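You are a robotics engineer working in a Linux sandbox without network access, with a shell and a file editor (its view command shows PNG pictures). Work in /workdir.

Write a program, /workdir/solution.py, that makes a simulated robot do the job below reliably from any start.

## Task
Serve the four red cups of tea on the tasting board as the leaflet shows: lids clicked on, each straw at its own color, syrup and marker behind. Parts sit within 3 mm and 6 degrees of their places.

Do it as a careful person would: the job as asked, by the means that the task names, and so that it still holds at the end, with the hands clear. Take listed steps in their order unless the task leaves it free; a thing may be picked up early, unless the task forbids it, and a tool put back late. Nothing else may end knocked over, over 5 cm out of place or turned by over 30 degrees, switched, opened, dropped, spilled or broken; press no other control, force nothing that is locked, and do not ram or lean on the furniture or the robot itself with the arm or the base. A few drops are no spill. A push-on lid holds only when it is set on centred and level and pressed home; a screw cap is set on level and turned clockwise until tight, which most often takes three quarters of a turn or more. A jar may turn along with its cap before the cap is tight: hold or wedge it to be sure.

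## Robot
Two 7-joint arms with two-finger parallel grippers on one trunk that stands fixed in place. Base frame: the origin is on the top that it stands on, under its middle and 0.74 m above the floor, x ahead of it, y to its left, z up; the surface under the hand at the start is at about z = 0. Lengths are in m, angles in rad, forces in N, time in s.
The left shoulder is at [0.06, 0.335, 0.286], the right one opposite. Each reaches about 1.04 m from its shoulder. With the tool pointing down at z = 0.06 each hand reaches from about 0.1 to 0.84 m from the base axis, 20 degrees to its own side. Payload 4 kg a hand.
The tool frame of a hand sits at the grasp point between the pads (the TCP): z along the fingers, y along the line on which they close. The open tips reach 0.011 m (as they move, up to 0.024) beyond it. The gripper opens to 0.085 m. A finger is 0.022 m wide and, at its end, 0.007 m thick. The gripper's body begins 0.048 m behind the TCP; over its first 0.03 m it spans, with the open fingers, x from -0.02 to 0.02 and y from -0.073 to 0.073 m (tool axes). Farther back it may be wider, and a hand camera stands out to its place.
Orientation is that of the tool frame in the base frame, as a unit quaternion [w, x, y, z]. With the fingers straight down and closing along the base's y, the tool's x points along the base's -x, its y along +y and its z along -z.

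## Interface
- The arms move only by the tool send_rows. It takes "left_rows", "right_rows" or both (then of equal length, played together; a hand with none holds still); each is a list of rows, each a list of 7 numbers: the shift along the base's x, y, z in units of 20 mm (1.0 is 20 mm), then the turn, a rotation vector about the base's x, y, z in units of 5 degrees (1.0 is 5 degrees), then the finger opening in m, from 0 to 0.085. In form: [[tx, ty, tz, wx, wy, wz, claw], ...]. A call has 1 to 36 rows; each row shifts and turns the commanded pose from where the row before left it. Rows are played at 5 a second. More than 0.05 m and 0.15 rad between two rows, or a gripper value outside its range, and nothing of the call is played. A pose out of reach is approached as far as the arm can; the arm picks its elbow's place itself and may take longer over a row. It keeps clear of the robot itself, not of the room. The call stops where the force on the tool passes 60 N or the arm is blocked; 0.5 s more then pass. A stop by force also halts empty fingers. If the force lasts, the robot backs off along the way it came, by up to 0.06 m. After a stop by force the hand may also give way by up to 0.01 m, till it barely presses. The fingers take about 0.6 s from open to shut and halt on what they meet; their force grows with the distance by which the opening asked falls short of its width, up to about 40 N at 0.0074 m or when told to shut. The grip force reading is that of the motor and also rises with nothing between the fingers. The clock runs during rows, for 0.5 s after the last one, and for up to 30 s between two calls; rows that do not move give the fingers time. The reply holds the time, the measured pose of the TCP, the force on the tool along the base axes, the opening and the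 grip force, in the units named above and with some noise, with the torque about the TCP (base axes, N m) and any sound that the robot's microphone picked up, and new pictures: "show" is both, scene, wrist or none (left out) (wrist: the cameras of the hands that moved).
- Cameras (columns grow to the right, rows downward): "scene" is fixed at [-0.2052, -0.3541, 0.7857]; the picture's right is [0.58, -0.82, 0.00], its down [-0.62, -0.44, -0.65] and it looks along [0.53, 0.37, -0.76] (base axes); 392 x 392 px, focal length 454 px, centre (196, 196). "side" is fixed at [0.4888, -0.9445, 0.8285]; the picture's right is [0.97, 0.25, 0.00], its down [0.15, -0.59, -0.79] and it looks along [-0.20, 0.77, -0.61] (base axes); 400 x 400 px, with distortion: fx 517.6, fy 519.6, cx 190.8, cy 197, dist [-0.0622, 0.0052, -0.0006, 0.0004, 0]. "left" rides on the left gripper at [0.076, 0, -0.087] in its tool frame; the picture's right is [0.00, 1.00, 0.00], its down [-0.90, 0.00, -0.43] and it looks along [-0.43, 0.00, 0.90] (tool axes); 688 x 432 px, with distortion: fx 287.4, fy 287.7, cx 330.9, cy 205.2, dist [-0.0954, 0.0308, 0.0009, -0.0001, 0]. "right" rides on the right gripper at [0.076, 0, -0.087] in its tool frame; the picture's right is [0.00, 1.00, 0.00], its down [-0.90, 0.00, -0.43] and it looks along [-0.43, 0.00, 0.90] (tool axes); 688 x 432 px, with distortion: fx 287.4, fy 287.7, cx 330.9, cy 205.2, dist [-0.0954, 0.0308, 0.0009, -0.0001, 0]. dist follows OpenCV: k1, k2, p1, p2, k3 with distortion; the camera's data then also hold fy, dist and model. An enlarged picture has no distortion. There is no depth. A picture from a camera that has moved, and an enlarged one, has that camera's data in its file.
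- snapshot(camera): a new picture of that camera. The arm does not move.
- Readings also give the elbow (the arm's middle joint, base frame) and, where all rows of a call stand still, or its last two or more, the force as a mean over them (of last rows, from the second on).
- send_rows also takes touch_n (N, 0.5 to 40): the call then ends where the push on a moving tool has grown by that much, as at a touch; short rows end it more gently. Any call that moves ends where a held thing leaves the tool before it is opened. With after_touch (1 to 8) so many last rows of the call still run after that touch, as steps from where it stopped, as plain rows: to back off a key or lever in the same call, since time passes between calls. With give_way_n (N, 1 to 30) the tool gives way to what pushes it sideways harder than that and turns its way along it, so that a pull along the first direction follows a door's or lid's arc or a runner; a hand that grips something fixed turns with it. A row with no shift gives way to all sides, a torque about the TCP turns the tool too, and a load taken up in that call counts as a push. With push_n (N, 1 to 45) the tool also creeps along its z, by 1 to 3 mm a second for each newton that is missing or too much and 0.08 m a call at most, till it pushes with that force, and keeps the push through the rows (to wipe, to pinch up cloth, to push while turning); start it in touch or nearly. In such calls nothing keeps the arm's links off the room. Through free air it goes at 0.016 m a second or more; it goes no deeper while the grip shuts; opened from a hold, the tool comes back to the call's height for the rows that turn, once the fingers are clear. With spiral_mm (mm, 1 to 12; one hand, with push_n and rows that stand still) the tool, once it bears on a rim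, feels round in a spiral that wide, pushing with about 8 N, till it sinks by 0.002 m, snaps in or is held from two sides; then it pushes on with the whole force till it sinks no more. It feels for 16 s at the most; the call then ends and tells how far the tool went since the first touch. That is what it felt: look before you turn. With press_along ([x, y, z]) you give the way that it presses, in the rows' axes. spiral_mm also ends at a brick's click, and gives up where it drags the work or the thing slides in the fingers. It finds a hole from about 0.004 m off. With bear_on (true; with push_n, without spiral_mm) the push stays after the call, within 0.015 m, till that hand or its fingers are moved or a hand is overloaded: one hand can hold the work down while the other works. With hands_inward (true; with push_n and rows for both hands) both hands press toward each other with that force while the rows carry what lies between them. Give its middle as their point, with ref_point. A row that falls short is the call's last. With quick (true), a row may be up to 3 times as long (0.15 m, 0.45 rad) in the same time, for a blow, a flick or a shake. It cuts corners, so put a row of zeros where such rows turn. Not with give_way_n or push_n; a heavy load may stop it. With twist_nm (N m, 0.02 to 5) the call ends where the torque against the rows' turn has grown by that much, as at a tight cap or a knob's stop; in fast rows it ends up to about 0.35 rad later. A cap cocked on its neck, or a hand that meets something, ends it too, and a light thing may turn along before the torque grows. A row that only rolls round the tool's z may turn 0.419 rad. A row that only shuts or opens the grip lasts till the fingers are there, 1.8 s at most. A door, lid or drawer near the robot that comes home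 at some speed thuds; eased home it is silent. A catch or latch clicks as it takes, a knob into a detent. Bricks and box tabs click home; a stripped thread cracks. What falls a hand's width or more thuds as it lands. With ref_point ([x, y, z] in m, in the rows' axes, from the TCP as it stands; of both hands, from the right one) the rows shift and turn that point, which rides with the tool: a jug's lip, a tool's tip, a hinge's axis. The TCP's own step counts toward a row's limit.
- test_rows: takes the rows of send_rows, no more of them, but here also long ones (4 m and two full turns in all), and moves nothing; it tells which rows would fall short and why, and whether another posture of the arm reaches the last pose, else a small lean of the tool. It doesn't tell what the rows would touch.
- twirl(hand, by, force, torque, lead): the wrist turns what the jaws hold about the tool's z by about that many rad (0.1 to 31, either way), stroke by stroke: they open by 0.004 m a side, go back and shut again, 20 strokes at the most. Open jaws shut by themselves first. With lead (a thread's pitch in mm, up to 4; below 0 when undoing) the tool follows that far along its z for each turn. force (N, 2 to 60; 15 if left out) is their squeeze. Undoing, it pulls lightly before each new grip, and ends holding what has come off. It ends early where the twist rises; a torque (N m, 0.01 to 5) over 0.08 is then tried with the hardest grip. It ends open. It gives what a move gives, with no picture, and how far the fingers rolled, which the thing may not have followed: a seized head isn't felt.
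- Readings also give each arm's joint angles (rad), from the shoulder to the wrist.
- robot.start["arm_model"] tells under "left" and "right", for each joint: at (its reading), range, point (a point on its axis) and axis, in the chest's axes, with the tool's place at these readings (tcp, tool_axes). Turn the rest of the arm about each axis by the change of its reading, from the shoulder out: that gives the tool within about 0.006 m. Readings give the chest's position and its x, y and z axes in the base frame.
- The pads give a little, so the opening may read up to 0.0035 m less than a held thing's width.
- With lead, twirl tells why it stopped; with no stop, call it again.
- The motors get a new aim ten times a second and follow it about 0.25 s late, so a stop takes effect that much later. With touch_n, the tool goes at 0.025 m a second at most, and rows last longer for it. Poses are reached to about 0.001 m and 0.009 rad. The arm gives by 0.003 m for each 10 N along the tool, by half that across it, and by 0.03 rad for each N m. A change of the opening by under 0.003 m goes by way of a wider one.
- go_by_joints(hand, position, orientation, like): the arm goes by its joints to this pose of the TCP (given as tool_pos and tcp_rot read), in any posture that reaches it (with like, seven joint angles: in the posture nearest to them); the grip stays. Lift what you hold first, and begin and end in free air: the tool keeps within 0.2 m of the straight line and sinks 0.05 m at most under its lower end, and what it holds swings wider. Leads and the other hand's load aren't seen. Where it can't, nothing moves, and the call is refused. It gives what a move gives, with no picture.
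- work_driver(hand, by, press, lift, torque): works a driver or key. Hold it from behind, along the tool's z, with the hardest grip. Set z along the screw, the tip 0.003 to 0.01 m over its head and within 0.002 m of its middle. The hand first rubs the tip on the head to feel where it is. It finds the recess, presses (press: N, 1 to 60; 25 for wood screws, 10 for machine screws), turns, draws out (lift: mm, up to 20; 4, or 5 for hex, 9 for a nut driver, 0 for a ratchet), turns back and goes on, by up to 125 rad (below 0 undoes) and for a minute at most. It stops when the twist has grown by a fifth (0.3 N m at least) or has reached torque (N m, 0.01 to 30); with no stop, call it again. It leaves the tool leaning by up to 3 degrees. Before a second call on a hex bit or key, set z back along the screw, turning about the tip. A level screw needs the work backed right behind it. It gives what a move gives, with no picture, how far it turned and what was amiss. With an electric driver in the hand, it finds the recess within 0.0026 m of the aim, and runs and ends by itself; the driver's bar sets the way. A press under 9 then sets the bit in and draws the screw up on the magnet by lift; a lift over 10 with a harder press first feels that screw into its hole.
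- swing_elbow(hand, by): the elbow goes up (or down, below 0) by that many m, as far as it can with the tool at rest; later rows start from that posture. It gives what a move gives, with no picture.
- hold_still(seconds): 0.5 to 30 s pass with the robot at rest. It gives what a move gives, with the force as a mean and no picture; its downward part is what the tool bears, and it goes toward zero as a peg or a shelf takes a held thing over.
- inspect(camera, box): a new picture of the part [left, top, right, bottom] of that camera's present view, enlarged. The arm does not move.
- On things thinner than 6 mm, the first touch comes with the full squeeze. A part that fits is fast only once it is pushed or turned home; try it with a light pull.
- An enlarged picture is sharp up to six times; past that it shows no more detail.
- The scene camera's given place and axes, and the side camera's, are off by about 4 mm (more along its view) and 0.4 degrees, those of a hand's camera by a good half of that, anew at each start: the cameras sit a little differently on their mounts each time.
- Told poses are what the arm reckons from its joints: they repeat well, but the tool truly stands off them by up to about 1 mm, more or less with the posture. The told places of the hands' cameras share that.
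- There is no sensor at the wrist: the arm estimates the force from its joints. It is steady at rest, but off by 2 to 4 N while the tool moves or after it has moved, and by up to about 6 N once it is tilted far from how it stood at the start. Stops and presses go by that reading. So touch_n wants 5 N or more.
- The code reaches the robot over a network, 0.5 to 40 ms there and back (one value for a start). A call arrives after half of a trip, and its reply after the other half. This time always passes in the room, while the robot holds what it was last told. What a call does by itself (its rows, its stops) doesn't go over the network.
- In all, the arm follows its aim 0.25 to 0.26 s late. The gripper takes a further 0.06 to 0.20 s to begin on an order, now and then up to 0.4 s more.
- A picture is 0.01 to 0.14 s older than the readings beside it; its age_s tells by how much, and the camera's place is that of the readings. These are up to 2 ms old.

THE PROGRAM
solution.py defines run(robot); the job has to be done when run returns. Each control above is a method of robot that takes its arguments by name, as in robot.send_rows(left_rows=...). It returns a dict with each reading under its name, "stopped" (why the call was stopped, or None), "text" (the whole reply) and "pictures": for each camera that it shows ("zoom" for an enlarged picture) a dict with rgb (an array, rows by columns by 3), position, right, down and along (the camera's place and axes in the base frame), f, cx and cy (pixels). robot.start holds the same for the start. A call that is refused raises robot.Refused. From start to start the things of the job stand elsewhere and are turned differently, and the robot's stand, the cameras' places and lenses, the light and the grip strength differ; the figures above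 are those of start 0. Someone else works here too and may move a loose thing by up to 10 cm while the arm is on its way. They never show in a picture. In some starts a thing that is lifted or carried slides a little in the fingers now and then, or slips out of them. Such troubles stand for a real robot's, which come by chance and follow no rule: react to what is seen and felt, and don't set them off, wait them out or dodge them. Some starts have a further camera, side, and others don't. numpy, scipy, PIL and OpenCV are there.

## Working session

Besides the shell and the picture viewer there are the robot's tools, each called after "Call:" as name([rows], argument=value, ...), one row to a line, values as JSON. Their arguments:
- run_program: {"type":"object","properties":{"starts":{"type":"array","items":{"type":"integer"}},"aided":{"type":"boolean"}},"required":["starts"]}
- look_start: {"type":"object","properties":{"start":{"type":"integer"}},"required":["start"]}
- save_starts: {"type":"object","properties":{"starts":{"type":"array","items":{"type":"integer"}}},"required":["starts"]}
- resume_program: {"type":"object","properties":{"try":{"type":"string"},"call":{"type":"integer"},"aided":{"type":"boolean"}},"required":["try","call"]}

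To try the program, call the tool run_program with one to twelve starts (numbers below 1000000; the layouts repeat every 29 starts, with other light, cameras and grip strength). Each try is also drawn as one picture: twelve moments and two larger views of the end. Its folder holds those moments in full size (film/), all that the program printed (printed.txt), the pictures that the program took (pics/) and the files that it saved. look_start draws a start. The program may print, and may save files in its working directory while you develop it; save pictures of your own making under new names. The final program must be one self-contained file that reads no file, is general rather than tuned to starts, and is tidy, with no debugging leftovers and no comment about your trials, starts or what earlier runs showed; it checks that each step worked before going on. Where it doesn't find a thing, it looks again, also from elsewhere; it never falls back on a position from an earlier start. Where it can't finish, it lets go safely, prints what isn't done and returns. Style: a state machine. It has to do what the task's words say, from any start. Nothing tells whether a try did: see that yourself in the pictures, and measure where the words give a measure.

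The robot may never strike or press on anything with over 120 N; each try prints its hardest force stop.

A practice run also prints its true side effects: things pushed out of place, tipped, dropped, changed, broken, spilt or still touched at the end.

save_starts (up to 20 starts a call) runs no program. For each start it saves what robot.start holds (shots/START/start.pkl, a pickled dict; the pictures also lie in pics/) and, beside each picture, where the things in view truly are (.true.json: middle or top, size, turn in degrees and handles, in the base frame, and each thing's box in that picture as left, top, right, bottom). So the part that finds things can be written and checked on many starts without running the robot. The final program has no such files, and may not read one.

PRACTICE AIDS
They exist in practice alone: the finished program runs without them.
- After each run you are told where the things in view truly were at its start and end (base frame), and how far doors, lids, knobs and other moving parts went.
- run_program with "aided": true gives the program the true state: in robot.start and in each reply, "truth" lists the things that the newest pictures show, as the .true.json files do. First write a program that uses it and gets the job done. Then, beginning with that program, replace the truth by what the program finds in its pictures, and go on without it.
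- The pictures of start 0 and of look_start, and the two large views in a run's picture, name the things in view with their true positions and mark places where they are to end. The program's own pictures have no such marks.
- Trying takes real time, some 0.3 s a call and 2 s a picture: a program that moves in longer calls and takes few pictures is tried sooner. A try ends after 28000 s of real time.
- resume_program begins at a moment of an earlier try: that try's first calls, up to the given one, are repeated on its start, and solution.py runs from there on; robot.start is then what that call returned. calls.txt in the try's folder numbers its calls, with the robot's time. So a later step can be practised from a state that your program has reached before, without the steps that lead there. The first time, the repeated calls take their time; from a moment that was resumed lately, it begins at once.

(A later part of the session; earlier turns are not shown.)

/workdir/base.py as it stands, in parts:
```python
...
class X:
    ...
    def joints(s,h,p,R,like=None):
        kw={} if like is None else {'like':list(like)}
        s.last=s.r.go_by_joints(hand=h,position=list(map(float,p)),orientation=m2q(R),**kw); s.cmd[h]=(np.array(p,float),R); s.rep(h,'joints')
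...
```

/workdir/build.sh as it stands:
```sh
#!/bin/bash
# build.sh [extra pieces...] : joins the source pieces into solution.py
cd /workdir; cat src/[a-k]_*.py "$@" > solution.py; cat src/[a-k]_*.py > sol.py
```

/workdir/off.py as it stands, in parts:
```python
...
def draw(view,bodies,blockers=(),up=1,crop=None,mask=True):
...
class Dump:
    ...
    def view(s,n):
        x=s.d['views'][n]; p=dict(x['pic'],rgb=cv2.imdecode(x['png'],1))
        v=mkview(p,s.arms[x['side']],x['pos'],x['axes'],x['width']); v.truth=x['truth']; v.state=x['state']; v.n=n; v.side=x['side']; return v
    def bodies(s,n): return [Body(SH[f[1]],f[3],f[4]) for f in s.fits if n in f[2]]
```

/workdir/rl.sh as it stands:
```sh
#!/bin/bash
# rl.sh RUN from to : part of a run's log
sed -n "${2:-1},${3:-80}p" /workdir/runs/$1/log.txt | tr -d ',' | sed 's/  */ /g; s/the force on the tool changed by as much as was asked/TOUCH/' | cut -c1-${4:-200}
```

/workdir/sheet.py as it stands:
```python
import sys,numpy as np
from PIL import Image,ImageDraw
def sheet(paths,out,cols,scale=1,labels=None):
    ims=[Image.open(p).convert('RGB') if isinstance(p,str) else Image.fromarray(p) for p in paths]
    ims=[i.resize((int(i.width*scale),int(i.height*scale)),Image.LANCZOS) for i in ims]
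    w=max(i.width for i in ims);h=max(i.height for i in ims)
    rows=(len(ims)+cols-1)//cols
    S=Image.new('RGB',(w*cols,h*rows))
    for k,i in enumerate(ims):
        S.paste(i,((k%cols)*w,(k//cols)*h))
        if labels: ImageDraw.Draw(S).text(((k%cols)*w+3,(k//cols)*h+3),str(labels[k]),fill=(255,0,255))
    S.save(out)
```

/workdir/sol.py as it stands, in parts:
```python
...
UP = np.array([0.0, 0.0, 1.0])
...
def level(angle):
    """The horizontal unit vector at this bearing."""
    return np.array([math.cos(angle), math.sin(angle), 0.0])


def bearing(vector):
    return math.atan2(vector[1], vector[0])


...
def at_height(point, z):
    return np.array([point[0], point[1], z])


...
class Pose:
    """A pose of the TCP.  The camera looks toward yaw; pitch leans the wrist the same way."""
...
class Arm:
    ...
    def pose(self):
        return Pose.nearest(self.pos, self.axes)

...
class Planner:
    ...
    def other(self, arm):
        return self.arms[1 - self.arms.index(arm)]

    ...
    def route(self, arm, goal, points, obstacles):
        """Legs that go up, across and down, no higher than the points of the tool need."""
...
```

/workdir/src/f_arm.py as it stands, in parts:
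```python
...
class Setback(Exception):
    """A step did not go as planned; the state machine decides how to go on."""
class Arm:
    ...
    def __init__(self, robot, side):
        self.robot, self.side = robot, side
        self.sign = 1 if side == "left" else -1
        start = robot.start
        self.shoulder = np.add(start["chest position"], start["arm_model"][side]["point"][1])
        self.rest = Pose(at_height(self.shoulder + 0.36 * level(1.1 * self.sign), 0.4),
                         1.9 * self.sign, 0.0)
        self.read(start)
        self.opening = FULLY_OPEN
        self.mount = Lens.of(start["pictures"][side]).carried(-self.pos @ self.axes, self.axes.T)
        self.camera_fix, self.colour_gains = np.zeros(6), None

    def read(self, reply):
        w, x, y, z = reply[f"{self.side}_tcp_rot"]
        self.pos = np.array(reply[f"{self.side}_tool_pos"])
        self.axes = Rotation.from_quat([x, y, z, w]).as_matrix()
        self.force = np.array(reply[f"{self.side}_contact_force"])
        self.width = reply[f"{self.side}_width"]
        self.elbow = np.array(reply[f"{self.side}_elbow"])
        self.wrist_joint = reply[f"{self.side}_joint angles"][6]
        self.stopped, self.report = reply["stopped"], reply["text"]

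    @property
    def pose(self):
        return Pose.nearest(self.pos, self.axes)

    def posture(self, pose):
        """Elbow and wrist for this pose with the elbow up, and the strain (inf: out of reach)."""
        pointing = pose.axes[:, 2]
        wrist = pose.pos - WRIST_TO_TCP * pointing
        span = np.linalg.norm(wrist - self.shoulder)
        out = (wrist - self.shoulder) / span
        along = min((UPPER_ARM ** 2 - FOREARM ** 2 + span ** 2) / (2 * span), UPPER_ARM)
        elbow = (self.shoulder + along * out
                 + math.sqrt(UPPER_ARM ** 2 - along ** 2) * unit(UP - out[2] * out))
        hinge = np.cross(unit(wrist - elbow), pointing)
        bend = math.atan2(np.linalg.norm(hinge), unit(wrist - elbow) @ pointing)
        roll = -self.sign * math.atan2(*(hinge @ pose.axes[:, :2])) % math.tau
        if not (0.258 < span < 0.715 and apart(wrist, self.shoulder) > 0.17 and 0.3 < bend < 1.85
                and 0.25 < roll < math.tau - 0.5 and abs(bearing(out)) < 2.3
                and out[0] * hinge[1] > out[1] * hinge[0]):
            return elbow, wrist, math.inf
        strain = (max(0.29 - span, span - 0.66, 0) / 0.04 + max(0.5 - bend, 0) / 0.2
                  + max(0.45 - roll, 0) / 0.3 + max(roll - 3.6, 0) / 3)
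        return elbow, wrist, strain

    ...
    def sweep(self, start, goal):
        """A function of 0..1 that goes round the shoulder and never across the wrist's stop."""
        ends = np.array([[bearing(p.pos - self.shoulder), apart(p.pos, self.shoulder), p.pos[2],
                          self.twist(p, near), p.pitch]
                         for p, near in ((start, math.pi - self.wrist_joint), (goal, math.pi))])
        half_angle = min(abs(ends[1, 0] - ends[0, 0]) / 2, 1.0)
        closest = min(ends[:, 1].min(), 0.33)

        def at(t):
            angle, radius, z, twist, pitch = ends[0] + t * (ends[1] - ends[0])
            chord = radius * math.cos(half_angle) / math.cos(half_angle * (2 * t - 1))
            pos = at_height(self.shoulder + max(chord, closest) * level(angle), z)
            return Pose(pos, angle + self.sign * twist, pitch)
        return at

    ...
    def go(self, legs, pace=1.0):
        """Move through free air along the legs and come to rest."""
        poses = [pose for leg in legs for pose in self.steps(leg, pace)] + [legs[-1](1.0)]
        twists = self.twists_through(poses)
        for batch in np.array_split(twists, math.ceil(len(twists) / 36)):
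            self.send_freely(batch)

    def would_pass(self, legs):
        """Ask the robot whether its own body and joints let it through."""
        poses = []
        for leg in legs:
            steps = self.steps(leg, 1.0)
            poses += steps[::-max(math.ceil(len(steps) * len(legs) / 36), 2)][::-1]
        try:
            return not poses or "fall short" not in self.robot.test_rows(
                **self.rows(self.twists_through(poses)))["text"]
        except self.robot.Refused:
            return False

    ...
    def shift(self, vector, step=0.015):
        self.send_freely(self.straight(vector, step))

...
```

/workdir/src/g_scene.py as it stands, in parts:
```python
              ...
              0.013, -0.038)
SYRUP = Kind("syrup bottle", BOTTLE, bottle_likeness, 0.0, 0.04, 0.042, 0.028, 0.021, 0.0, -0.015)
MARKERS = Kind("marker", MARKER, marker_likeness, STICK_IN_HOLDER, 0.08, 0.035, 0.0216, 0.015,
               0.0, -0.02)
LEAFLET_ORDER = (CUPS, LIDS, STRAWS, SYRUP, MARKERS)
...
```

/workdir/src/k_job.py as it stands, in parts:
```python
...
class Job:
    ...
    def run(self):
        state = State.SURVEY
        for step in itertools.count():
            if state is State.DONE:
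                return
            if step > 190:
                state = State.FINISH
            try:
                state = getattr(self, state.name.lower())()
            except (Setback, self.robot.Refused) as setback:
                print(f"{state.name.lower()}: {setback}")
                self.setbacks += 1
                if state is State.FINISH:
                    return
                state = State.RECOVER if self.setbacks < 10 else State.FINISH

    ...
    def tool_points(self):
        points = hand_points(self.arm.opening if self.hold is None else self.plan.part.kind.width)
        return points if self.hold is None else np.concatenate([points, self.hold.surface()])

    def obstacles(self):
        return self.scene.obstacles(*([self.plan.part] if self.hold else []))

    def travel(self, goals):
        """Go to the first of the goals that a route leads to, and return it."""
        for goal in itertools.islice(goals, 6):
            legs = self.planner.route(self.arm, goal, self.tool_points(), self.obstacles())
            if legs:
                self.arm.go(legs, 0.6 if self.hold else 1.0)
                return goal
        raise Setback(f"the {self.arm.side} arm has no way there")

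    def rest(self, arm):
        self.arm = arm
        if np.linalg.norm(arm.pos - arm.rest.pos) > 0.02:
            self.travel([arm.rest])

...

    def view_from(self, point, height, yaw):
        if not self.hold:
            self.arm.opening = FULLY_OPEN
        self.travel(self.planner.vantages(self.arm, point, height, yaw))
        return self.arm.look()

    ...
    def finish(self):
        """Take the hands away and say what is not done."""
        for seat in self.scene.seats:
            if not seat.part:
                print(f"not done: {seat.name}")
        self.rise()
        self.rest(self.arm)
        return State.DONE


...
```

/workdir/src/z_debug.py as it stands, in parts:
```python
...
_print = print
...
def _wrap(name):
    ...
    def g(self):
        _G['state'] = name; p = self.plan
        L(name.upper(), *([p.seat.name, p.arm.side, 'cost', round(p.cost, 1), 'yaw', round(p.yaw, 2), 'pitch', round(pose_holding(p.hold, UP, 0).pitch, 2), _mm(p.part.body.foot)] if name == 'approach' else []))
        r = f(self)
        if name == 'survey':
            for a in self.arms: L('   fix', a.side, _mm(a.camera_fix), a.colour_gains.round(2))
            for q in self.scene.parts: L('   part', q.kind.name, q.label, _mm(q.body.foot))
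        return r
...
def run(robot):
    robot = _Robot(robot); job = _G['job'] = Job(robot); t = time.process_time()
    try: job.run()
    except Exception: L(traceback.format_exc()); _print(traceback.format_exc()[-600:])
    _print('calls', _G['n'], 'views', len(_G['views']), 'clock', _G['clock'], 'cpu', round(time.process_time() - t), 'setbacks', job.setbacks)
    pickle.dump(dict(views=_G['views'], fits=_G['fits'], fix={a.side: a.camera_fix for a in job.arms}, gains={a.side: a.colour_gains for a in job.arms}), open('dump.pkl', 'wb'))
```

View /workdir/a.png

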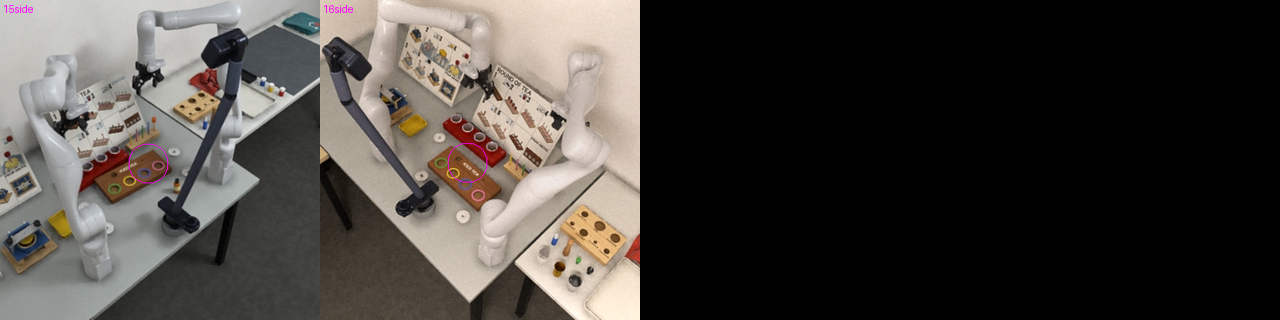

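```bash
cd /workdir && cat > ed.py <<'E'
def sub(path, old, new):
    path='/workdir/src/'+path
    s=open(path).read(); assert s.count(old)==1, (path, old[:70], s.count(old)); open(path,'w').write(s.replace(old,new))
def between(path, a, b, new):
    path='/workdir/src/'+path
    s=open(path).read(); assert s.count(a)==1, (path,a,s.count(a)); i=s.index(a); j=s.index(b,i+len(a)) if b else len(s)
    open(path,'w').write(s[:i]+new+s[j:])
E
python3 - <<'E'
from ed import *
sub('f_arm.py','''        self.rest = Pose(at_height(self.shoulder + 0.36 * level(1.1 * self.sign), 0.4),
''','''        self.rest = Pose(at_height(self.shoulder + 0.44 * level(1.1 * self.sign), 0.36),
''')
sub('f_arm.py','''        self.wrist_joint = reply[f"{self.side}_joint angles"][6]
''','''        self.joints = reply[f"{self.side}_joint angles"]
''')
sub('f_arm.py','''        self.elbow = np.array(reply[f"{self.side}_elbow"])
''','')
sub('f_arm.py','math.pi - self.wrist_joint','math.pi - self.joints[6]')
sub('f_arm.py','''    def posture(self, pose):''','''    @property
    def wound_up(self):
        """Whether two shoulder joints have turned against each other, as an upright arm allows."""
        return abs(self.joints[2]) > 1.3

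    def posture(self, pose):''')
sub('f_arm.py','''        strain = (max(0.29 - span, span - 0.66, 0) / 0.04 + max(0.5 - bend, 0) / 0.2
                  + max(0.45 - roll, 0) / 0.3 + max(roll - 3.6, 0) / 3)
''','''        forward = (elbow - self.shoulder) @ level(bearing(out))
        strain = (max(0.29 - span, span - 0.66, 0) / 0.04 + max(0.5 - bend, 0) / 0.2
                  + max(0.45 - roll, 0) / 0.3 + max(roll - 3.6, 0) / 3 + max(0.08 - forward, 0) / 0.2)
''')
sub('f_arm.py','''        closest = min(ends[:, 1].min(), 0.33)

''','''
''')
sub('f_arm.py','''            pos = at_height(self.shoulder + max(chord, closest) * level(angle), z)
''','''            radius = max(chord, min(radius, 0.27 + 0.4 * z))
            pos = at_height(self.shoulder + radius * level(angle), z)
''')
sub('f_arm.py','''    def would_pass(self, legs):''','''    def unwind(self):
        """Go to rest by the joints, from high above the table, into the plainest posture."""
        self.shift(max(self.rest.pos[2] - self.pos[2], 0) * UP, 0.03)
        x, y, z, w = Rotation.from_matrix(self.rest.axes).as_quat().tolist()
        self.read(self.robot.go_by_joints(hand=self.side, position=self.rest.pos.tolist(),
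                                          orientation=[w, x, y, z],
                                          like=[-1.1, 0.3, 0.0, 1.4, 0.0, 1.4, 2.3]))

    def would_pass(self, legs):''')
between('k_job.py','    def travel(self, goals):','    def view_from','''    def follow_route(self, goals):
        """Go to the first of the goals that a route leads to, and return it."""
        for goal in goals:
            legs = self.planner.route(self.arm, goal, self.tool_points(), self.obstacles())
            if legs:
                self.arm.go(legs, 0.6 if self.hold else 1.0)
                return goal
        return None

    def travel(self, goals):
        """The same, with a second try from a better posture."""
        goals = list(itertools.islice(goals, 6))
        reached = self.follow_route(goals)
        if not reached:
            if self.hold:
                self.arm.read(self.robot.swing_elbow(hand=self.arm.side, by=0.3))
            else:
                self.park(self.arm)
            reached = self.follow_route(goals)
        if not reached:
            raise Setback(f"the {self.arm.side} arm has no way there")
        return reached

    def park(self, arm):
        """Take an empty hand to its side."""
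        self.arm = arm
        there = np.linalg.norm(arm.pos - arm.rest.pos) < 0.02 or self.follow_route([arm.rest])
        if not there or abs(arm.joints[2]) > 0.6:
            arm.unwind()

    def use(self, arm):
        """Work with this arm from now on; the other one waits at its side."""
        self.park(self.planner.other(arm))
        self.arm = arm
        if arm.wound_up:
            self.park(arm)

''')
sub('k_job.py','self.rest(self.arm)','self.park(self.arm)')
E
./build.sh src/z_debug.py; grep -c SEARCH runs/016_start*/log.txt; grep -A12 "APPROACH the marker\|APPROACH the syrup" runs/016_start0/log.txt | head -0; n=$(grep -n "APPROACH the syrup" runs/016_start0/log.txt | cut -d: -f1); ./rl.sh 016_start0 $((n+10)) $((n+70)) 170
```

```text
runs/016_start0/log.txt:0
runs/016_start1/log.txt:9
runs/016_start2/log.txt:9
runs/016_start3/log.txt:0
 498.9 CARRY
 504.4 #360 l 24r [318.5 93.9 120.7] F [0.0 -1.3 -0.3] w 0.0281 31.2 el 0.66 
 504.4 AIM
 504.4 fit bottle [71] 0.8 [318.2 94.1 57.0] d [-0.2 -0.3 0.2] lean [0.2 -0.3] true [318.0 94.0 96.0] tilt 0 err [0.4 -0.2 -1.0]
 504.4 fit bottle [71] 0.87 [318.7 94.2 57.4] d [0.3 -0.2 0.6] lean [-0.5 -0.5] true [318.0 94.0 96.0] tilt 0 err [0.4 -0.2 -0.6]
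 504.4 fit big [72] 0.87 [265.5 79.7 32.6] d [0.2 -0.3 0.6] lean [0.0 0.0] 
 504.4 INSERT
 506.1 #363 l 5r [266.0 80.1 120.7] F [-0.6 -1.6 0.8] w 0.0281 30.8 el 0.67 
 507.6 #364 l 5r [265.8 80.6 102.2] F [0.6 -1.3 1.1] w 0.0281 30.5 el 0.66 {'touch_n': 6} 
 508.8 #365 l 3r [266.6 79.5 101.9] F [0.5 -1.3 1.3] w 0.0281 30.9 el 0.66 
 509.7 #366 l 2r [265.9 80.1 101.8] F [0.2 -1.5 1.1] w 0.0281 30.5 el 0.66 
 512.2 #367 l 10r [265.5 79.6 76.5] F [-0.3 -0.8 3.4] w 0.0281 30.5 el 0.65 {'touch_n': 6} 
 512.2 RELEASE
 513.2 #368 l 2r [265.5 79.5 76.5] F [-0.2 -0.8 3.4] w 0.0281 30.6 el 0.65 
 514.1 #369 l 1r [265.6 79.4 75.4] F [0.4 -1.2 0.7] w 0.0421 0.1 el 0.65 
 515.8 #370 l 6r [265.4 80.3 136.0] F [0.4 -1.3 0.9] w 0.0421 0.1 el 0.67 
 515.8 fit bottle [73] 0.78 [263.7 79.4 15.8] d [-1.8 -0.3 -1.8] lean [-0.1 0.0] true [264.0 80.0 52.0] tilt 0 err [-0.4 -0.6 1.8]
 515.8 CHOOSE
 522.7 #373 l 28r [223.5 655.7 400.2] F [0.4 -0.8 0.8] w 0.0421 0.2 el 0.7 
 522.7 APPROACH the marker right cost 0.6 yaw 3.14 pitch 0.0 [396.6 -252.3 7.3]
 526.7 #375 r 17r [396.4 -252.0 157.2] F [-0.1 -0.9 -0.5] w 0.0351 0.0 el 0.69 
 526.7 fit marker [74] 0.81 [395.7 -253.5 4.6] d [-0.9 -1.3 -2.8] lean [0.0 0.0] true [395.0 -252.0 57.0] tilt 0 err [0.7 -1.5 -2.4]
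 526.7 GRASP
 527.7 #377 r 2r [395.6 -252.7 157.1] F [-0.4 -1.3 -1.0] w 0.0351 0.1 el 0.69 
 528.7 #378 r 2r [396.2 -253.8 157.0] F [-0.8 -1.2 -0.8] w 0.0351 0.0 el 0.69 
 531.4 #379 r 11r [396.0 -254.1 110.2] F [-0.4 -1.5 -1.6] w 0.0351 0.0 el 0.67 {'touch_n': 6} 
 531.4 fit marker [75] 0.85 [394.6 -253.0 4.3] d [-1.2 0.5 -0.3] lean [0.0 0.0] true [395.0 -252.0 57.0] tilt 0 err [-0.4 -1.0 -2.7]
 531.4 fit marker [75 74] 0.65 [395.6 -253.2 5.2] d [1.1 -0.2 0.9] lean [0.0 0.0] true [395.0 -252.0 57.0] tilt 0 err [0.6 -1.2 -1.8]
 532.5 #381 r 2r [395.8 -253.0 109.5] F [-0.7 -2.7 -1.8] w 0.0351 0.1 el 0.67 
 533.4 #382 r 1r [395.7 -253.0 109.5] F [-0.7 -2.4 -1.9] w 0.0221 27.4 el 0.67 
 535.1 #383 r 6r [395.6 -253.2 145.5] F [0.4 -2.0 -1.2] w 0.0221 24.2 el 0.69 
 535.1 CARRY
 540.4 #385 r 23r [361.3 -164.4 160.3] F [1.4 -2.1 -0.2] w 0.0221 24.2 el 0.69 
 545.3 #386 r 22r [322.4 -70.7 160.3] F [-0.8 -2.5 -1.5] w 0.0221 24.7 el 0.68 
 545.3 AIM
 545.3 fit marker [76] 0.67 [323.6 -72.3 56.6] d [1.1 -1.4 0.6] lean [-0.2 0.7] true [322.0 -71.0 108.0] tilt 1 err [1.4 -0.7 -1.4]
 545.3 fit marker [76] 0.79 [324.4 -72.3 55.2] d [2.0 -1.5 -0.9] lean [0.4 0.8] true [322.0 -71.0 108.0] tilt 1 err [2.8 -0.6 -2.8]
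 545.3 fit small [77] 0.97 [267.4 -70.6 32.1] d [0.5 -0.6 0.1] lean [0.0 0.0] 
 545.3 INSERT
 547.1 #389 r 5r [264.6 -68.5 160.4] F [0.6 -3.0 0.1] w 0.0221 24.3 el 0.69 
 548.6 #390 r 5r [265.0 -68.4 143.7] F [-0.4 -2.7 -0.2] w 0.0221 23.6 el 0.68 {'touch_n': 6} 
 549.5 #391 r 2r [265.0 -68.4 143.6] F [-0.3 -2.8 0.1] w 0.0221 23.9 el 0.68 
 550.5 #392 r 2r [263.9 -69.2 142.6] F [-0.4 -2.0 -0.1] w 0.0221 23.6 el 0.68 
 551.4 #393 r 2r [265.6 -69.2 143.5] F [-0.1 -2.2 0.3] w 0.0221 24.8 el 0.68 
 552.3 #394 r 2r [265.0 -68.4 143.5] F [0.5 -2.4 -0.3] w 0.0221 23.9 el 0.68 
 553.3 #395 r 2r [264.7 -69.1 143.3] F [0.5 -2.3 0.2] w 0.0221 23.6 el 0.68 
 556.2 #396 r 12r [264.9 -69.6 112.4] F [0.5 -2.8 1.9] w 0.0221 23.9 el 0.67 {'touch_n': 6} 
 556.2 RELEASE
 557.1 #397 r 2r [264.9 -69.6 112.4] F [0.6 -2.8 1.7] w 0.0221 24.2 el 0.67 
 558.2 #398 r 1r [264.9 -69.7 112.4] F [0.4 -2.7 -0.6] w 0.0356 0.1 el 0.67 
 559.8 #399 r 5r [264.2 -69.3 157.2] F [1.0 -1.7 -0.4] w 0.0356 0.1 el 0.69 
 559.8 fit marker [78] 0.84 [269.1 -71.3 7.9] d [1.6 -0.7 -4.2] lean [-0.7 0.1] true [266.0 -70.0 60.0] tilt 0 err [2.4 -1.2 -2.1]
 559.8 CHOOSE
 559.8 REVIEW
 559.8 FINISH
 561.1 #401 r 3r [264.7 -69.2 177.5] F [-0.6 -2.7 -0.5] w 0.0356 0.0 el 0.69 
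 567.1 #403 r 27r [219.8 -655.2 399.1] F [-1.2 -3.1 -0.3] w 0.0356 0.0 el 0.7 
```

```bash
cd /workdir && python3 - <<'E'
from off import *
D=Dump('016_start0'); ims=[]
for n in (74,75,76,78):
    v=D.view(n); t=[t for t in v.truth if 'marker' in t['name']][0]
    b=D.bodies(n)[0 if n==75 else -1]
    ims.append(draw(v,[b],mask=False))
sheet(ims,'a.png',2,1.0,['74','75','76','78'])
E
```

```text
(no output)
```

View /workdir/a.png

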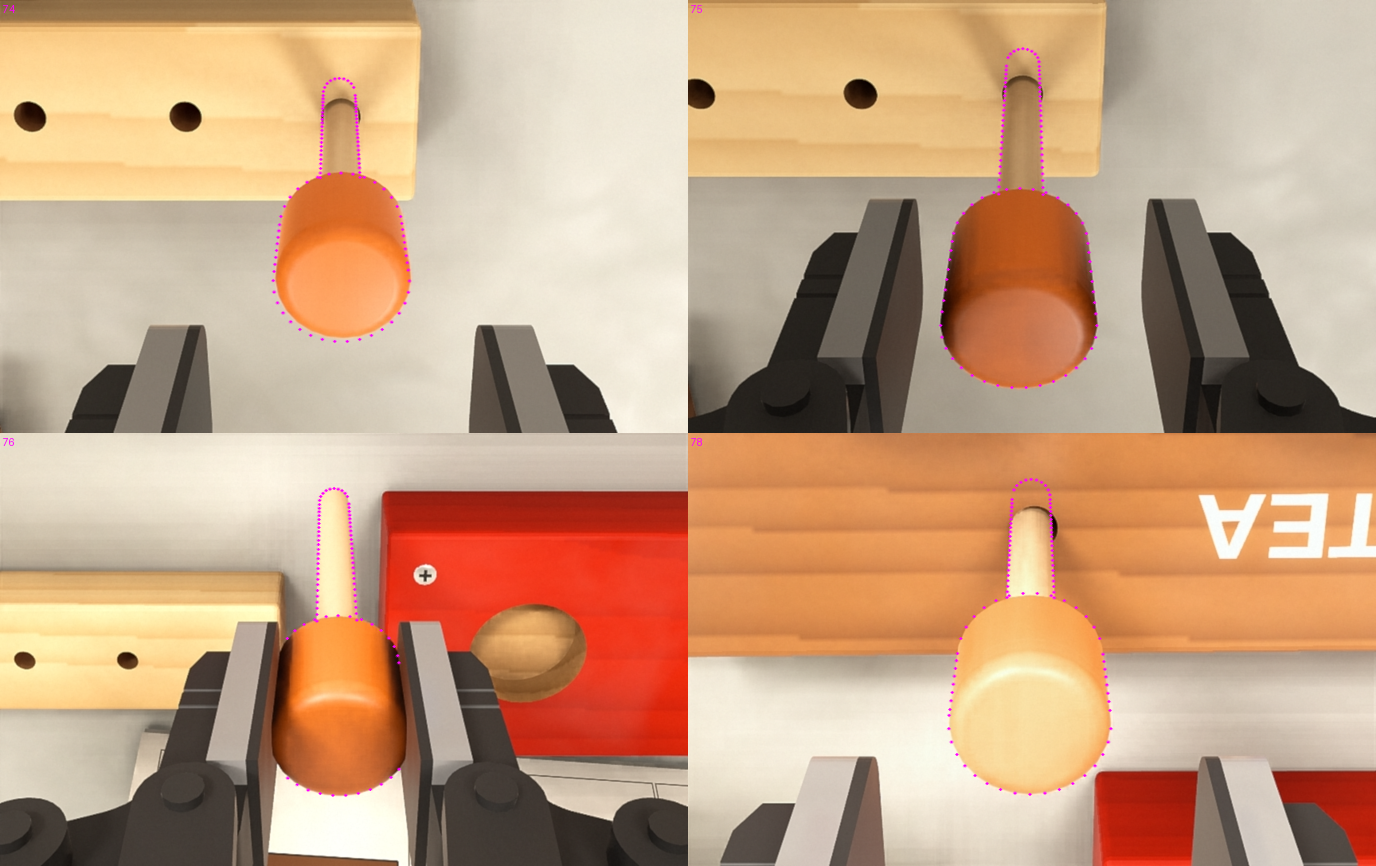

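```bash
cd /workdir && python3 - <<'E'
from ed import *
sub('g_scene.py','0.021, 0.0, -0.015)','0.021, 0.0, -0.018)')
sub('g_scene.py','0.0, -0.02)','0.0, -0.022)')
sub('k_job.py','self.setbacks < 10','self.setbacks < 5')
s=open('src/z_debug.py').read()
s=s.replace("""    _print('calls', _G['n']""","""    _print(_verdict(robot, job))
    _print('calls', _G['n']""")
s+='''
def _verdict(robot, job):
    return 'searches %d' % _G.get('search', 0)
'''
s=s.replace("_G['state'] = name; p = self.plan","_G['state'] = name; p = self.plan; _G[name] = _G.get(name, 0) + 1")
open('src/z_debug.py','w').write(s)
E
./build.sh src/z_debug.py; python3 -c "import solution"
```

```text
(no output)
```

Call:
run_program(starts=[1,2,4,6,7,8,9,10], aided=true)

```text
start 1: the program ran to its end; ended at 603 s after 422 calls; force stops 0; side effects: none; picture: runs/020_start1/film.png
truly, at the start (base frame, m): tasting board middle [0.193, -0.001, 0.016], turned -83.0 degrees; sample cup middle [0.385, 0.218, 0.049], turned -90.0 degrees; reusable straw middle [0.395, -0.18, 0.055], turned -90.0 degrees; sample cup middle [0.385, 0.143, 0.049], turned -90.0 degrees; reusable straw middle [0.395, -0.108, 0.055], turned -90.0 degrees; sample cup middle [0.385, 0.068, 0.049], turned -90.0 degrees; reusable straw middle [0.395, -0.216, 0.055], turned -90.0 degrees; sample cup middle [0.385, -0.007, 0.049], turned -89.0 degrees; reusable straw middle [0.395, -0.144, 0.055], turned -90.0 degrees; syrup bottle middle [0.194, -0.302, 0.038], turned -90.0 degrees; order marker middle [0.395, -0.252, 0.057], turned -90.0 degrees; cup lid middle [0.185, -0.214, 0.007], turned -99.0 degrees; cup lid middle [0.117, 0.232, 0.007], turned -122.0 degrees; cup lid middle [0.267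, -0.245, 0.007], turned 102.0 degrees; cup lid middle [0.261, 0.225, 0.007], turned -73.0 degrees; leaflet middle [0.55, 0.036, 0.133], turned -97.0 degrees
truly, at the end (base frame, m): tasting board middle [0.193, -0.001, 0.016], turned -83.0 degrees; sample cup middle [0.155, 0.108, 0.043], turned 150.0 degrees; reusable straw middle [0.155, 0.108, 0.071], turned 0.0 degrees; sample cup middle [0.164, 0.035, 0.043], turned -93.0 degrees; reusable straw middle [0.164, 0.034, 0.071], turned 15.0 degrees; sample cup middle [0.172, -0.041, 0.043], turned -49.0 degrees; reusable straw middle [0.172, -0.04, 0.071], turned 1.0 degrees; sample cup middle [0.182, -0.116, 0.043], turned -150.0 degrees; reusable straw middle [0.182, -0.116, 0.071], turned 15.0 degrees; syrup bottle middle [0.225, 0.078, 0.052], turned -150.0 degrees; order marker middle [0.243, -0.07, 0.06], turned 90.0 degrees; cup lid middle [0.182, -0.116, 0.068], turned -143.0 degrees; cup lid middle [0.155, 0.108, 0.068], turned -121.0 degrees; cup lid middle [0.172, -0.041, 0.068], turned -153.0 degrees; cup lid middle [0.164, 0.035, 0.068], turned -58.0 degrees; thumb knob middle [0.235, 0.581, 0.123], turned -90.0 degrees
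insert: the marker stopped 0.0193 m short
searches 0
calls 422 views 81 clock 602.8 cpu 36 setbacks 1

start 2: the program ran to its end; ended at 665 s after 460 calls; force stops 0; side effects: none; picture: runs/020_start2/film.png
truly, at the start (base frame, m): tasting board middle [0.29, -0.049, 0.016], turned -93.0 degrees; sample cup middle [0.435, 0.168, 0.049], turned -90.0 degrees; reusable straw middle [0.445, -0.23, 0.055], turned -90.0 degrees; sample cup middle [0.435, 0.093, 0.049], turned -90.0 degrees; reusable straw middle [0.445, -0.158, 0.055], turned -90.0 degrees; sample cup middle [0.435, 0.018, 0.049], turned -90.0 degrees; reusable straw middle [0.445, -0.266, 0.055], turned -90.0 degrees; sample cup middle [0.435, -0.057, 0.049], turned -90.0 degrees; reusable straw middle [0.445, -0.194, 0.055], turned -90.0 degrees; syrup bottle middle [0.203, -0.334, 0.038], turned -135.0 degrees; order marker middle [0.445, -0.302, 0.057], turned -90.0 degrees; cup lid middle [0.245, -0.264, 0.007], turned -94.0 degrees; cup lid middle [0.102, 0.076, 0.007], turned 121.0 degrees; cup lid middle [0.346, -0.306, 0.007], turned -94.0 degrees; cup lid middle [0.274, 0.197, 0.007], turned -126.0 degrees; leaflet middle [0.618, -0.017, 0.133], turned -89.0 degrees
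truly, at the end (base frame, m): tasting board middle [0.29, -0.049, 0.016], turned -93.0 degrees; sample cup middle [0.27, 0.065, 0.043], turned -14.0 degrees; reusable straw middle [0.269, 0.065, 0.071], turned 0.0 degrees; sample cup middle [0.266, -0.011, 0.043], turned -151.0 degrees; reusable straw middle [0.266, -0.011, 0.071], turned 0.0 degrees; sample cup middle [0.263, -0.086, 0.043], turned -107.0 degrees; reusable straw middle [0.263, -0.086, 0.071], turned 0.0 degrees; sample cup middle [0.259, -0.161, 0.043], turned -45.0 degrees; reusable straw middle [0.259, -0.161, 0.071], turned 0.0 degrees; syrup bottle middle [0.336, 0.023, 0.052], turned -180.0 degrees; order marker middle [0.328, -0.126, 0.06], turned 105.0 degrees; cup lid middle [0.259, -0.161, 0.068], turned -109.0 degrees; cup lid middle [0.266, -0.011, 0.068], turned 16.0 degrees; cup lid middle [0.263, -0.086, 0.068], turned -154.0 degrees; cup lid middle [0.27, 0.065, 0.068], turned -140.0 degrees; thumb knob middle [0.285, 0.531, 0.123], turned -90.0 degrees
searches 4
calls 460 views 94 clock 665.3 cpu 46 setbacks 0

start 4: the program ran to its end; ended at 333 s after 228 calls; force stops 0; side effects: none; picture: runs/020_start4/film.png
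truly, at the start (base frame, m): tasting board middle [0.237, 0.003, 0.016], turned -92.0 degrees; sample cup middle [0.385, 0.218, 0.049], turned -90.0 degrees; reusable straw middle [0.395, -0.18, 0.055], turned -90.0 degrees; sample cup middle [0.385, 0.143, 0.049], turned -90.0 degrees; reusable straw middle [0.395, -0.108, 0.055], turned -90.0 degrees; sample cup middle [0.385, 0.068, 0.049], turned -90.0 degrees; reusable straw middle [0.395, -0.216, 0.055], turned -90.0 degrees; sample cup middle [0.385, -0.007, 0.049], turned -90.0 degrees; reusable straw middle [0.395, -0.144, 0.055], turned -90.0 degrees; syrup bottle middle [0.358, -0.186, 0.038], turned -104.0 degrees; order marker middle [0.395, -0.252, 0.057], turned -90.0 degrees; cup lid middle [0.143, -0.236, 0.007], turned -122.0 degrees; cup lid middle [0.108, 0.096, 0.007], turned -60.0 degrees; cup lid middle [0.281, -0.248, 0.007], turned -77.0 degrees; cup lid middle [0.183, 0.248, 0.007], turned -101.0 degrees; leaflet middle [0.551, 0.091, 0.133], turned -97.0 degrees
truly, at the end (base frame, m): tasting board middle [0.237, 0.003, 0.016], turned -92.0 degrees; sample cup middle [0.214, 0.116, 0.043], turned 150.0 degrees; reusable straw middle [0.395, -0.18, 0.055], turned -90.0 degrees; sample cup middle [0.212, 0.043, 0.043], turned -90.0 degrees; reusable straw middle [0.395, -0.108, 0.055], turned -90.0 degrees; sample cup middle [0.211, -0.033, 0.043], turned -151.0 degrees; reusable straw middle [0.395, -0.216, 0.055], turned -90.0 degrees; sample cup middle [0.208, -0.108, 0.043], turned -45.0 degrees; reusable straw middle [0.395, -0.144, 0.055], turned -90.0 degrees; syrup bottle middle [0.358, -0.186, 0.038], turned -104.0 degrees; order marker middle [0.395, -0.252, 0.057],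 turned -90.0 degrees; cup lid middle [0.143, -0.236, 0.007], turned -122.0 degrees; cup lid middle [0.241, 0.005, 0.039], turned 117.0 degrees; cup lid middle [0.281, -0.248, 0.007], turned -77.0 degrees; cup lid middle [0.214, 0.116, 0.068], turned 94.0 degrees; thumb knob middle [0.235, 0.581, 0.123], turned -90.0 degrees
carry: the right arm stopped: stopped in row 21 (right hand): the held thing left the tool; the commanded pose is now the measured one
search: a lid is lost
search: a lid is lost
search: a lid is lost
search: a lid is lost
not done: the syrup bottle
not done: the marker
not done: the green straw
not done: the lid at yellow
not done: the yellow straw
not done: the lid at blue
not done: the blue straw
not done: the lid at pink
not done: the pink straw
searches 4
calls 228 views 48 clock 332.6 cpu 29 setbacks 5

start 6: the program ran to its end; ended at 573 s after 405 calls; force stops 0; side effects: none; picture: runs/020_start6/film.png
truly, at the start (base frame, m): tasting board middle [0.201, -0.1, 0.016], turned -90.0 degrees; sample cup middle [0.335, 0.118, 0.049], turned -90.0 degrees; reusable straw middle [0.345, -0.28, 0.055], turned -90.0 degrees; sample cup middle [0.335, 0.043, 0.049], turned -90.0 degrees; reusable straw middle [0.345, -0.208, 0.055], turned -90.0 degrees; sample cup middle [0.335, -0.032, 0.049], turned -90.0 degrees; reusable straw middle [0.345, -0.316, 0.055], turned -90.0 degrees; sample cup middle [0.335, -0.107, 0.049], turned -90.0 degrees; reusable straw middle [0.345, -0.244, 0.055], turned -90.0 degrees; syrup bottle middle [0.482, -0.41, 0.038], turned -90.0 degrees; order marker middle [0.345, -0.352, 0.057], turned -90.0 degrees; cup lid middle [-0.004, -0.214, 0.007], turned -118.0 degrees;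 cup lid middle [0.122, 0.139, 0.007], turned -83.0 degrees; cup lid middle [0.269, -0.331, 0.007], turned -101.0 degrees; cup lid middle [0.2, 0.115, 0.007], turned -85.0 degrees; leaflet middle [0.512, -0.078, 0.133], turned -88.0 degrees
truly, at the end (base frame, m): tasting board middle [0.201, -0.1, 0.016], turned -90.0 degrees; sample cup middle [0.177, 0.014, 0.043], turned -30.0 degrees; reusable straw middle [0.178, 0.014, 0.071], turned -180.0 degrees; sample cup middle [0.177, -0.062, 0.043], turned -156.0 degrees; reusable straw middle [0.177, -0.062, 0.071], turned -180.0 degrees; sample cup middle [0.176, -0.136, 0.043], turned -94.0 degrees; reusable straw middle [0.176, -0.136, 0.071], turned -180.0 degrees; sample cup middle [0.176, -0.213, 0.043], turned 15.0 degrees; reusable straw middle [0.176, -0.214, 0.071], turned -60.0 degrees; syrup bottle middle [0.243, -0.025, 0.052], turned 61.0 degrees; order marker middle [0.243, -0.175, 0.06], turned -45.0 degrees; cup lid middle [0.176, -0.136, 0.068], turned 2.0 degrees; cup lid middle [0.177, -0.062, 0.068], turned -84.0 degrees; cup lid middle [0.176, -0.213, 0.068], turned 169.0 degrees; cup lid middle [0.177, 0.014, 0.068], turned -130.0 degrees; muddler middle [0.21, -0.623, 0.053], turned -90.0 degrees
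searches 0
calls 405 views 79 clock 573.4 cpu 35 setbacks 0

start 7: the program ran to its end; ended at 594 s after 445 calls; force stops 0; side effects: none; picture: runs/020_start7/film.png
truly, at the start (base frame, m): tasting board middle [0.261, -0.008, 0.016], turned -88.0 degrees; sample cup middle [0.385, 0.217, 0.049], turned -90.0 degrees; reusable straw middle [0.395, -0.18, 0.055], turned -90.0 degrees; sample cup middle [0.385, 0.142, 0.049], turned -90.0 degrees; reusable straw middle [0.395, -0.108, 0.055], turned -90.0 degrees; sample cup middle [0.385, 0.067, 0.049], turned -90.0 degrees; reusable straw middle [0.395, -0.216, 0.055], turned -90.0 degrees; sample cup middle [0.385, -0.008, 0.049], turned -90.0 degrees; reusable straw middle [0.395, -0.144, 0.055], turned -90.0 degrees; syrup bottle middle [0.32, -0.341, 0.038], turned 113.0 degrees; order marker middle [0.395, -0.252, 0.057], turned -90.0 degrees; cup lid middle [0.17, -0.23, 0.007], turned -102.0 degrees; cup lid middle [0.182, 0.226, 0.007], turned -100.0 degrees; cup lid middle [0.293, -0.226, 0.007], turned -18.0 degrees; cup lid middle [0.259, 0.209, 0.007], turned -94.0 degrees; leaflet middle [0.553, 0.087, 0.133], turned -85.0 degrees
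truly, at the end (base frame, m): tasting board middle [0.261, -0.008, 0.016], turned -88.0 degrees; sample cup middle [0.23, 0.104, 0.043], turned 150.0 degrees; reusable straw middle [0.23, 0.105, 0.071], turned 180.0 degrees; sample cup middle [0.235, 0.029, 0.043], turned -94.0 degrees; reusable straw middle [0.235, 0.029, 0.071], turned -90.0 degrees; sample cup middle [0.237, -0.045, 0.043], turned -94.0 degrees; reusable straw middle [0.237, -0.045, 0.071], turned 180.0 degrees; sample cup middle [0.241, -0.122, 0.043], turned -151.0 degrees; reusable straw middle [0.241, -0.122, 0.071], turned -180.0 degrees; syrup bottle middle [0.3, 0.069, 0.052], turned 23.0 degrees; order marker middle [0.306, -0.081, 0.06], turned 90.0 degrees; cup lid middle [0.237, -0.045, 0.068], turned -162.0 degrees; cup lid middle [0.235, 0.029, 0.068], turned 110.0 degrees; cup lid middle [0.241, -0.122, 0.068], turned -78.0 degrees; cup lid middle [0.23, 0.104, 0.068], turned -154.0 degrees; thumb knob middle [0.235, 0.581, 0.123], turned -90.0 degrees
insert: the marker stopped 0.0180 m short
searches 1
calls 445 views 86 clock 593.8 cpu 42 setbacks 1

start 8: the program ran to its end; ended at 556 s after 395 calls; force stops 0; side effects: none; picture: runs/020_start8/film.png
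truly, at the start (base frame, m): tasting board middle [0.229, 0.01, 0.016], turned -86.0 degrees; sample cup middle [0.385, 0.217, 0.049], turned -90.0 degrees; reusable straw middle [0.395, -0.18, 0.055], turned -90.0 degrees; sample cup middle [0.385, 0.142, 0.049], turned -90.0 degrees; reusable straw middle [0.395, -0.108, 0.055], turned -90.0 degrees; sample cup middle [0.385, 0.067, 0.049], turned -90.0 degrees; reusable straw middle [0.395, -0.216, 0.055], turned -90.0 degrees; sample cup middle [0.385, -0.009, 0.049], turned -91.0 degrees; reusable straw middle [0.395, -0.144, 0.055], turned -90.0 degrees; syrup bottle middle [0.44, -0.134, 0.038], turned -32.0 degrees; order marker middle [0.395, -0.252, 0.057], turned -90.0 degrees; cup lid middle [0.082, -0.123, 0.007], turned 27.0 degrees; cup lid middle [0.066, 0.127, 0.007], turned -103.0 degrees; cup lid middle [0.287, -0.224, 0.007], turned -92.0 degrees; cup lid middle [0.25, 0.25, 0.007], turned -19.0 degrees; leaflet middle [0.579, 0.005, 0.133], turned -90.0 degrees
truly, at the end (base frame, m): tasting board middle [0.229, 0.01, 0.016], turned -86.0 degrees; sample cup middle [0.194, 0.12, 0.043], turned 150.0 degrees; reusable straw middle [0.193, 0.12, 0.071], turned 0.0 degrees; sample cup middle [0.2, 0.047, 0.043], turned -93.0 degrees; reusable straw middle [0.2, 0.046, 0.071], turned -30.0 degrees; sample cup middle [0.206, -0.029, 0.043], turned -94.0 degrees; reusable straw middle [0.206, -0.029, 0.071], turned 0.0 degrees; sample cup middle [0.213, -0.106, 0.043], turned -154.0 degrees; reusable straw middle [0.213, -0.106, 0.071], turned 90.0 degrees; syrup bottle middle [0.265, 0.088, 0.052], turned -32.0 degrees; order marker middle [0.277, -0.061, 0.06], turned 90.0 degrees; cup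 lid middle [0.206, -0.029, 0.068], turned 41.0 degrees; cup lid middle [0.2, 0.047, 0.068], turned -104.0 degrees; cup lid middle [0.213, -0.106, 0.068], turned -77.0 degrees; cup lid middle [0.194, 0.12, 0.068], turned 41.0 degrees; thumb knob middle [0.235, 0.581, 0.123], turned -90.0 degrees
searches 0
calls 395 views 79 clock 555.8 cpu 36 setbacks 0

start 9: the program ran to its end; ended at 613 s after 429 calls; force stops 0; side effects: none; picture: runs/020_start9/film.png
truly, at the start (base frame, m): tasting board middle [0.29, 0.008, 0.016], turned -93.0 degrees; sample cup middle [0.435, 0.217, 0.049], turned -90.0 degrees; reusable straw middle [0.445, -0.18, 0.055], turned -90.0 degrees; sample cup middle [0.435, 0.142, 0.049], turned -90.0 degrees; reusable straw middle [0.445, -0.108, 0.055], turned -90.0 degrees; sample cup middle [0.433, 0.068, 0.049], turned -86.0 degrees; reusable straw middle [0.445, -0.216, 0.055], turned -90.0 degrees; sample cup middle [0.435, -0.008, 0.049], turned -90.0 degrees; reusable straw middle [0.445, -0.144, 0.055], turned -90.0 degrees; syrup bottle middle [0.073, -0.139, 0.038], turned -47.0 degrees; order marker middle [0.445, -0.252, 0.057], turned -90.0 degrees; cup lid middle [0.195, -0.224, 0.007], turned 53.0 degrees; cup lid middle [0.14, 0.13, 0.007], turned -117.0 degrees; cup lid middle [0.375, -0.22, 0.007], turned -117.0 degrees; cup lid middle [0.206, 0.258, 0.007], turned -62.0 degrees; leaflet middle [0.582, -0.026, 0.133], turned -88.0 degrees
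truly, at the end (base frame, m): tasting board middle [0.29, 0.008, 0.016], turned -93.0 degrees; sample cup middle [0.27, 0.123, 0.043], turned -59.0 degrees; reusable straw middle [0.27, 0.122, 0.071], turned -180.0 degrees; sample cup middle [0.267, 0.047, 0.043], turned -152.0 degrees; reusable straw middle [0.267, 0.047, 0.071], turned -90.0 degrees; sample cup middle [0.263, -0.027, 0.043], turned -101.0 degrees; reusable straw middle [0.264, -0.027, 0.071], turned 0.0 degrees; sample cup middle [0.258, -0.104, 0.043], turned -45.0 degrees; reusable straw middle [0.259, -0.104, 0.071], turned -180.0 degrees; syrup bottle middle [0.335, 0.08, 0.052], turned -47.0 degrees; order marker middle [0.328, -0.069, 0.06], turned 90.0 degrees; cup lid middle [0.258, -0.104, 0.068], turned 8.0 degrees; cup lid middle [0.267, 0.047, 0.068], turned 123.0 degrees; cup lid middle [0.263, -0.027, 0.068], turned -87.0 degrees; cup lid middle [0.27, 0.123, 0.068], turned 132.0 degrees; thumb knob middle [0.285, 0.581, 0.123], turned -90.0 degrees
searches 0
calls 429 views 79 clock 612.7 cpu 38 setbacks 0

start 10: the program ran to its end; ended at 675 s after 422 calls; force stops 0; side effects: none; picture: runs/020_start10/film.png
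truly, at the start (base frame, m): tasting board middle [0.22, -0.058, 0.016], turned -88.0 degrees; sample cup middle [0.385, 0.167, 0.049], turned -96.0 degrees; reusable straw middle [0.395, -0.23, 0.055], turned -90.0 degrees; sample cup middle [0.385, 0.093, 0.049], turned -90.0 degrees; reusable straw middle [0.395, -0.158, 0.055], turned -90.0 degrees; sample cup middle [0.385, 0.018, 0.049], turned -90.0 degrees; reusable straw middle [0.395, -0.266, 0.055], turned -90.0 degrees; sample cup middle [0.385, -0.057, 0.049], turned -90.0 degrees; reusable straw middle [0.395, -0.194, 0.055], turned -90.0 degrees; syrup bottle middle [0.337, -0.141, 0.038], turned -101.0 degrees; order marker middle [0.395, -0.302, 0.057], turned -90.0 degrees; cup lid middle [0.188, -0.266, 0.007], turned -70.0 degrees; cup lid middle [0.183, 0.191, 0.007], turned -57.0 degrees; cup lid middle [0.277, -0.299, 0.007], turned -120.0 degrees; cup lid middle [0.268, 0.166, 0.007], turned 6.0 degrees; leaflet middle [0.558, -0.057, 0.133], turned -92.0 degrees
truly, at the end (base frame, m): tasting board middle [0.22, -0.058, 0.016], turned -88.0 degrees; sample cup middle [0.19, 0.054, 0.043], turned 26.0 degrees; reusable straw middle [0.19, 0.054, 0.071], turned -15.0 degrees; sample cup middle [0.193, -0.022, 0.043], turned -48.0 degrees; reusable straw middle [0.193, -0.021, 0.071], turned 0.0 degrees; sample cup middle [0.194, -0.097, 0.043], turned -30.0 degrees; reusable straw middle [0.194, -0.097, 0.071], turned 15.0 degrees; sample cup middle [0.197, -0.17, 0.043], turned -153.0 degrees; reusable straw middle [0.197, -0.17, 0.071], turned -90.0 degrees; syrup bottle middle [0.337, -0.141, 0.038], turned -101.0 degrees; order marker middle [0.265, -0.131, 0.06], turned 105.0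 degrees; cup lid middle [0.197, -0.17, 0.068], turned -116.0 degrees; cup lid middle [0.193, -0.022, 0.068], turned -147.0 degrees; cup lid middle [0.194, -0.097, 0.068], turned -119.0 degrees; cup lid middle [0.19, 0.054, 0.068], turned -85.0 degrees; thumb knob middle [0.235, 0.531, 0.123], turned -90.0 degrees
not found: syrup bottle
insert: the marker stopped 0.0195 m short
not done: the syrup bottle
searches 0
calls 422 views 84 clock 675.4 cpu 91 setbacks 1
```

```bash
cd /workdir; cat > lg.sh <<'E'
#!/bin/bash
# lg.sh RUN pattern before after [max] [width]
grep -n -m${5:-1} -B${3:-5} -A${4:-5} -E "$2" /workdir/runs/$1/log.txt | tr -d ',' | sed -E 's/  */ /g; s/ el [0-9.]+ (\[[^]]*\])?//; s/stopped in row ([0-9]+) \([a-z]+ hand\):/row\1/; s/; the commanded pose.*//; s/\{.touch_n.: 6\}/T/' | cut -c1-${6:-170}
E
./lg.sh 020_start4 "left the tool" 12 3; echo; ./lg.sh 020_start2 SEARCH 3 0 4; echo; ./lg.sh 020_start7 SEARCH 6 8
```

```text
bash: ./lg.sh: Permission denied
bash: ./lg.sh: Permission denied
bash: ./lg.sh: Permission denied
```

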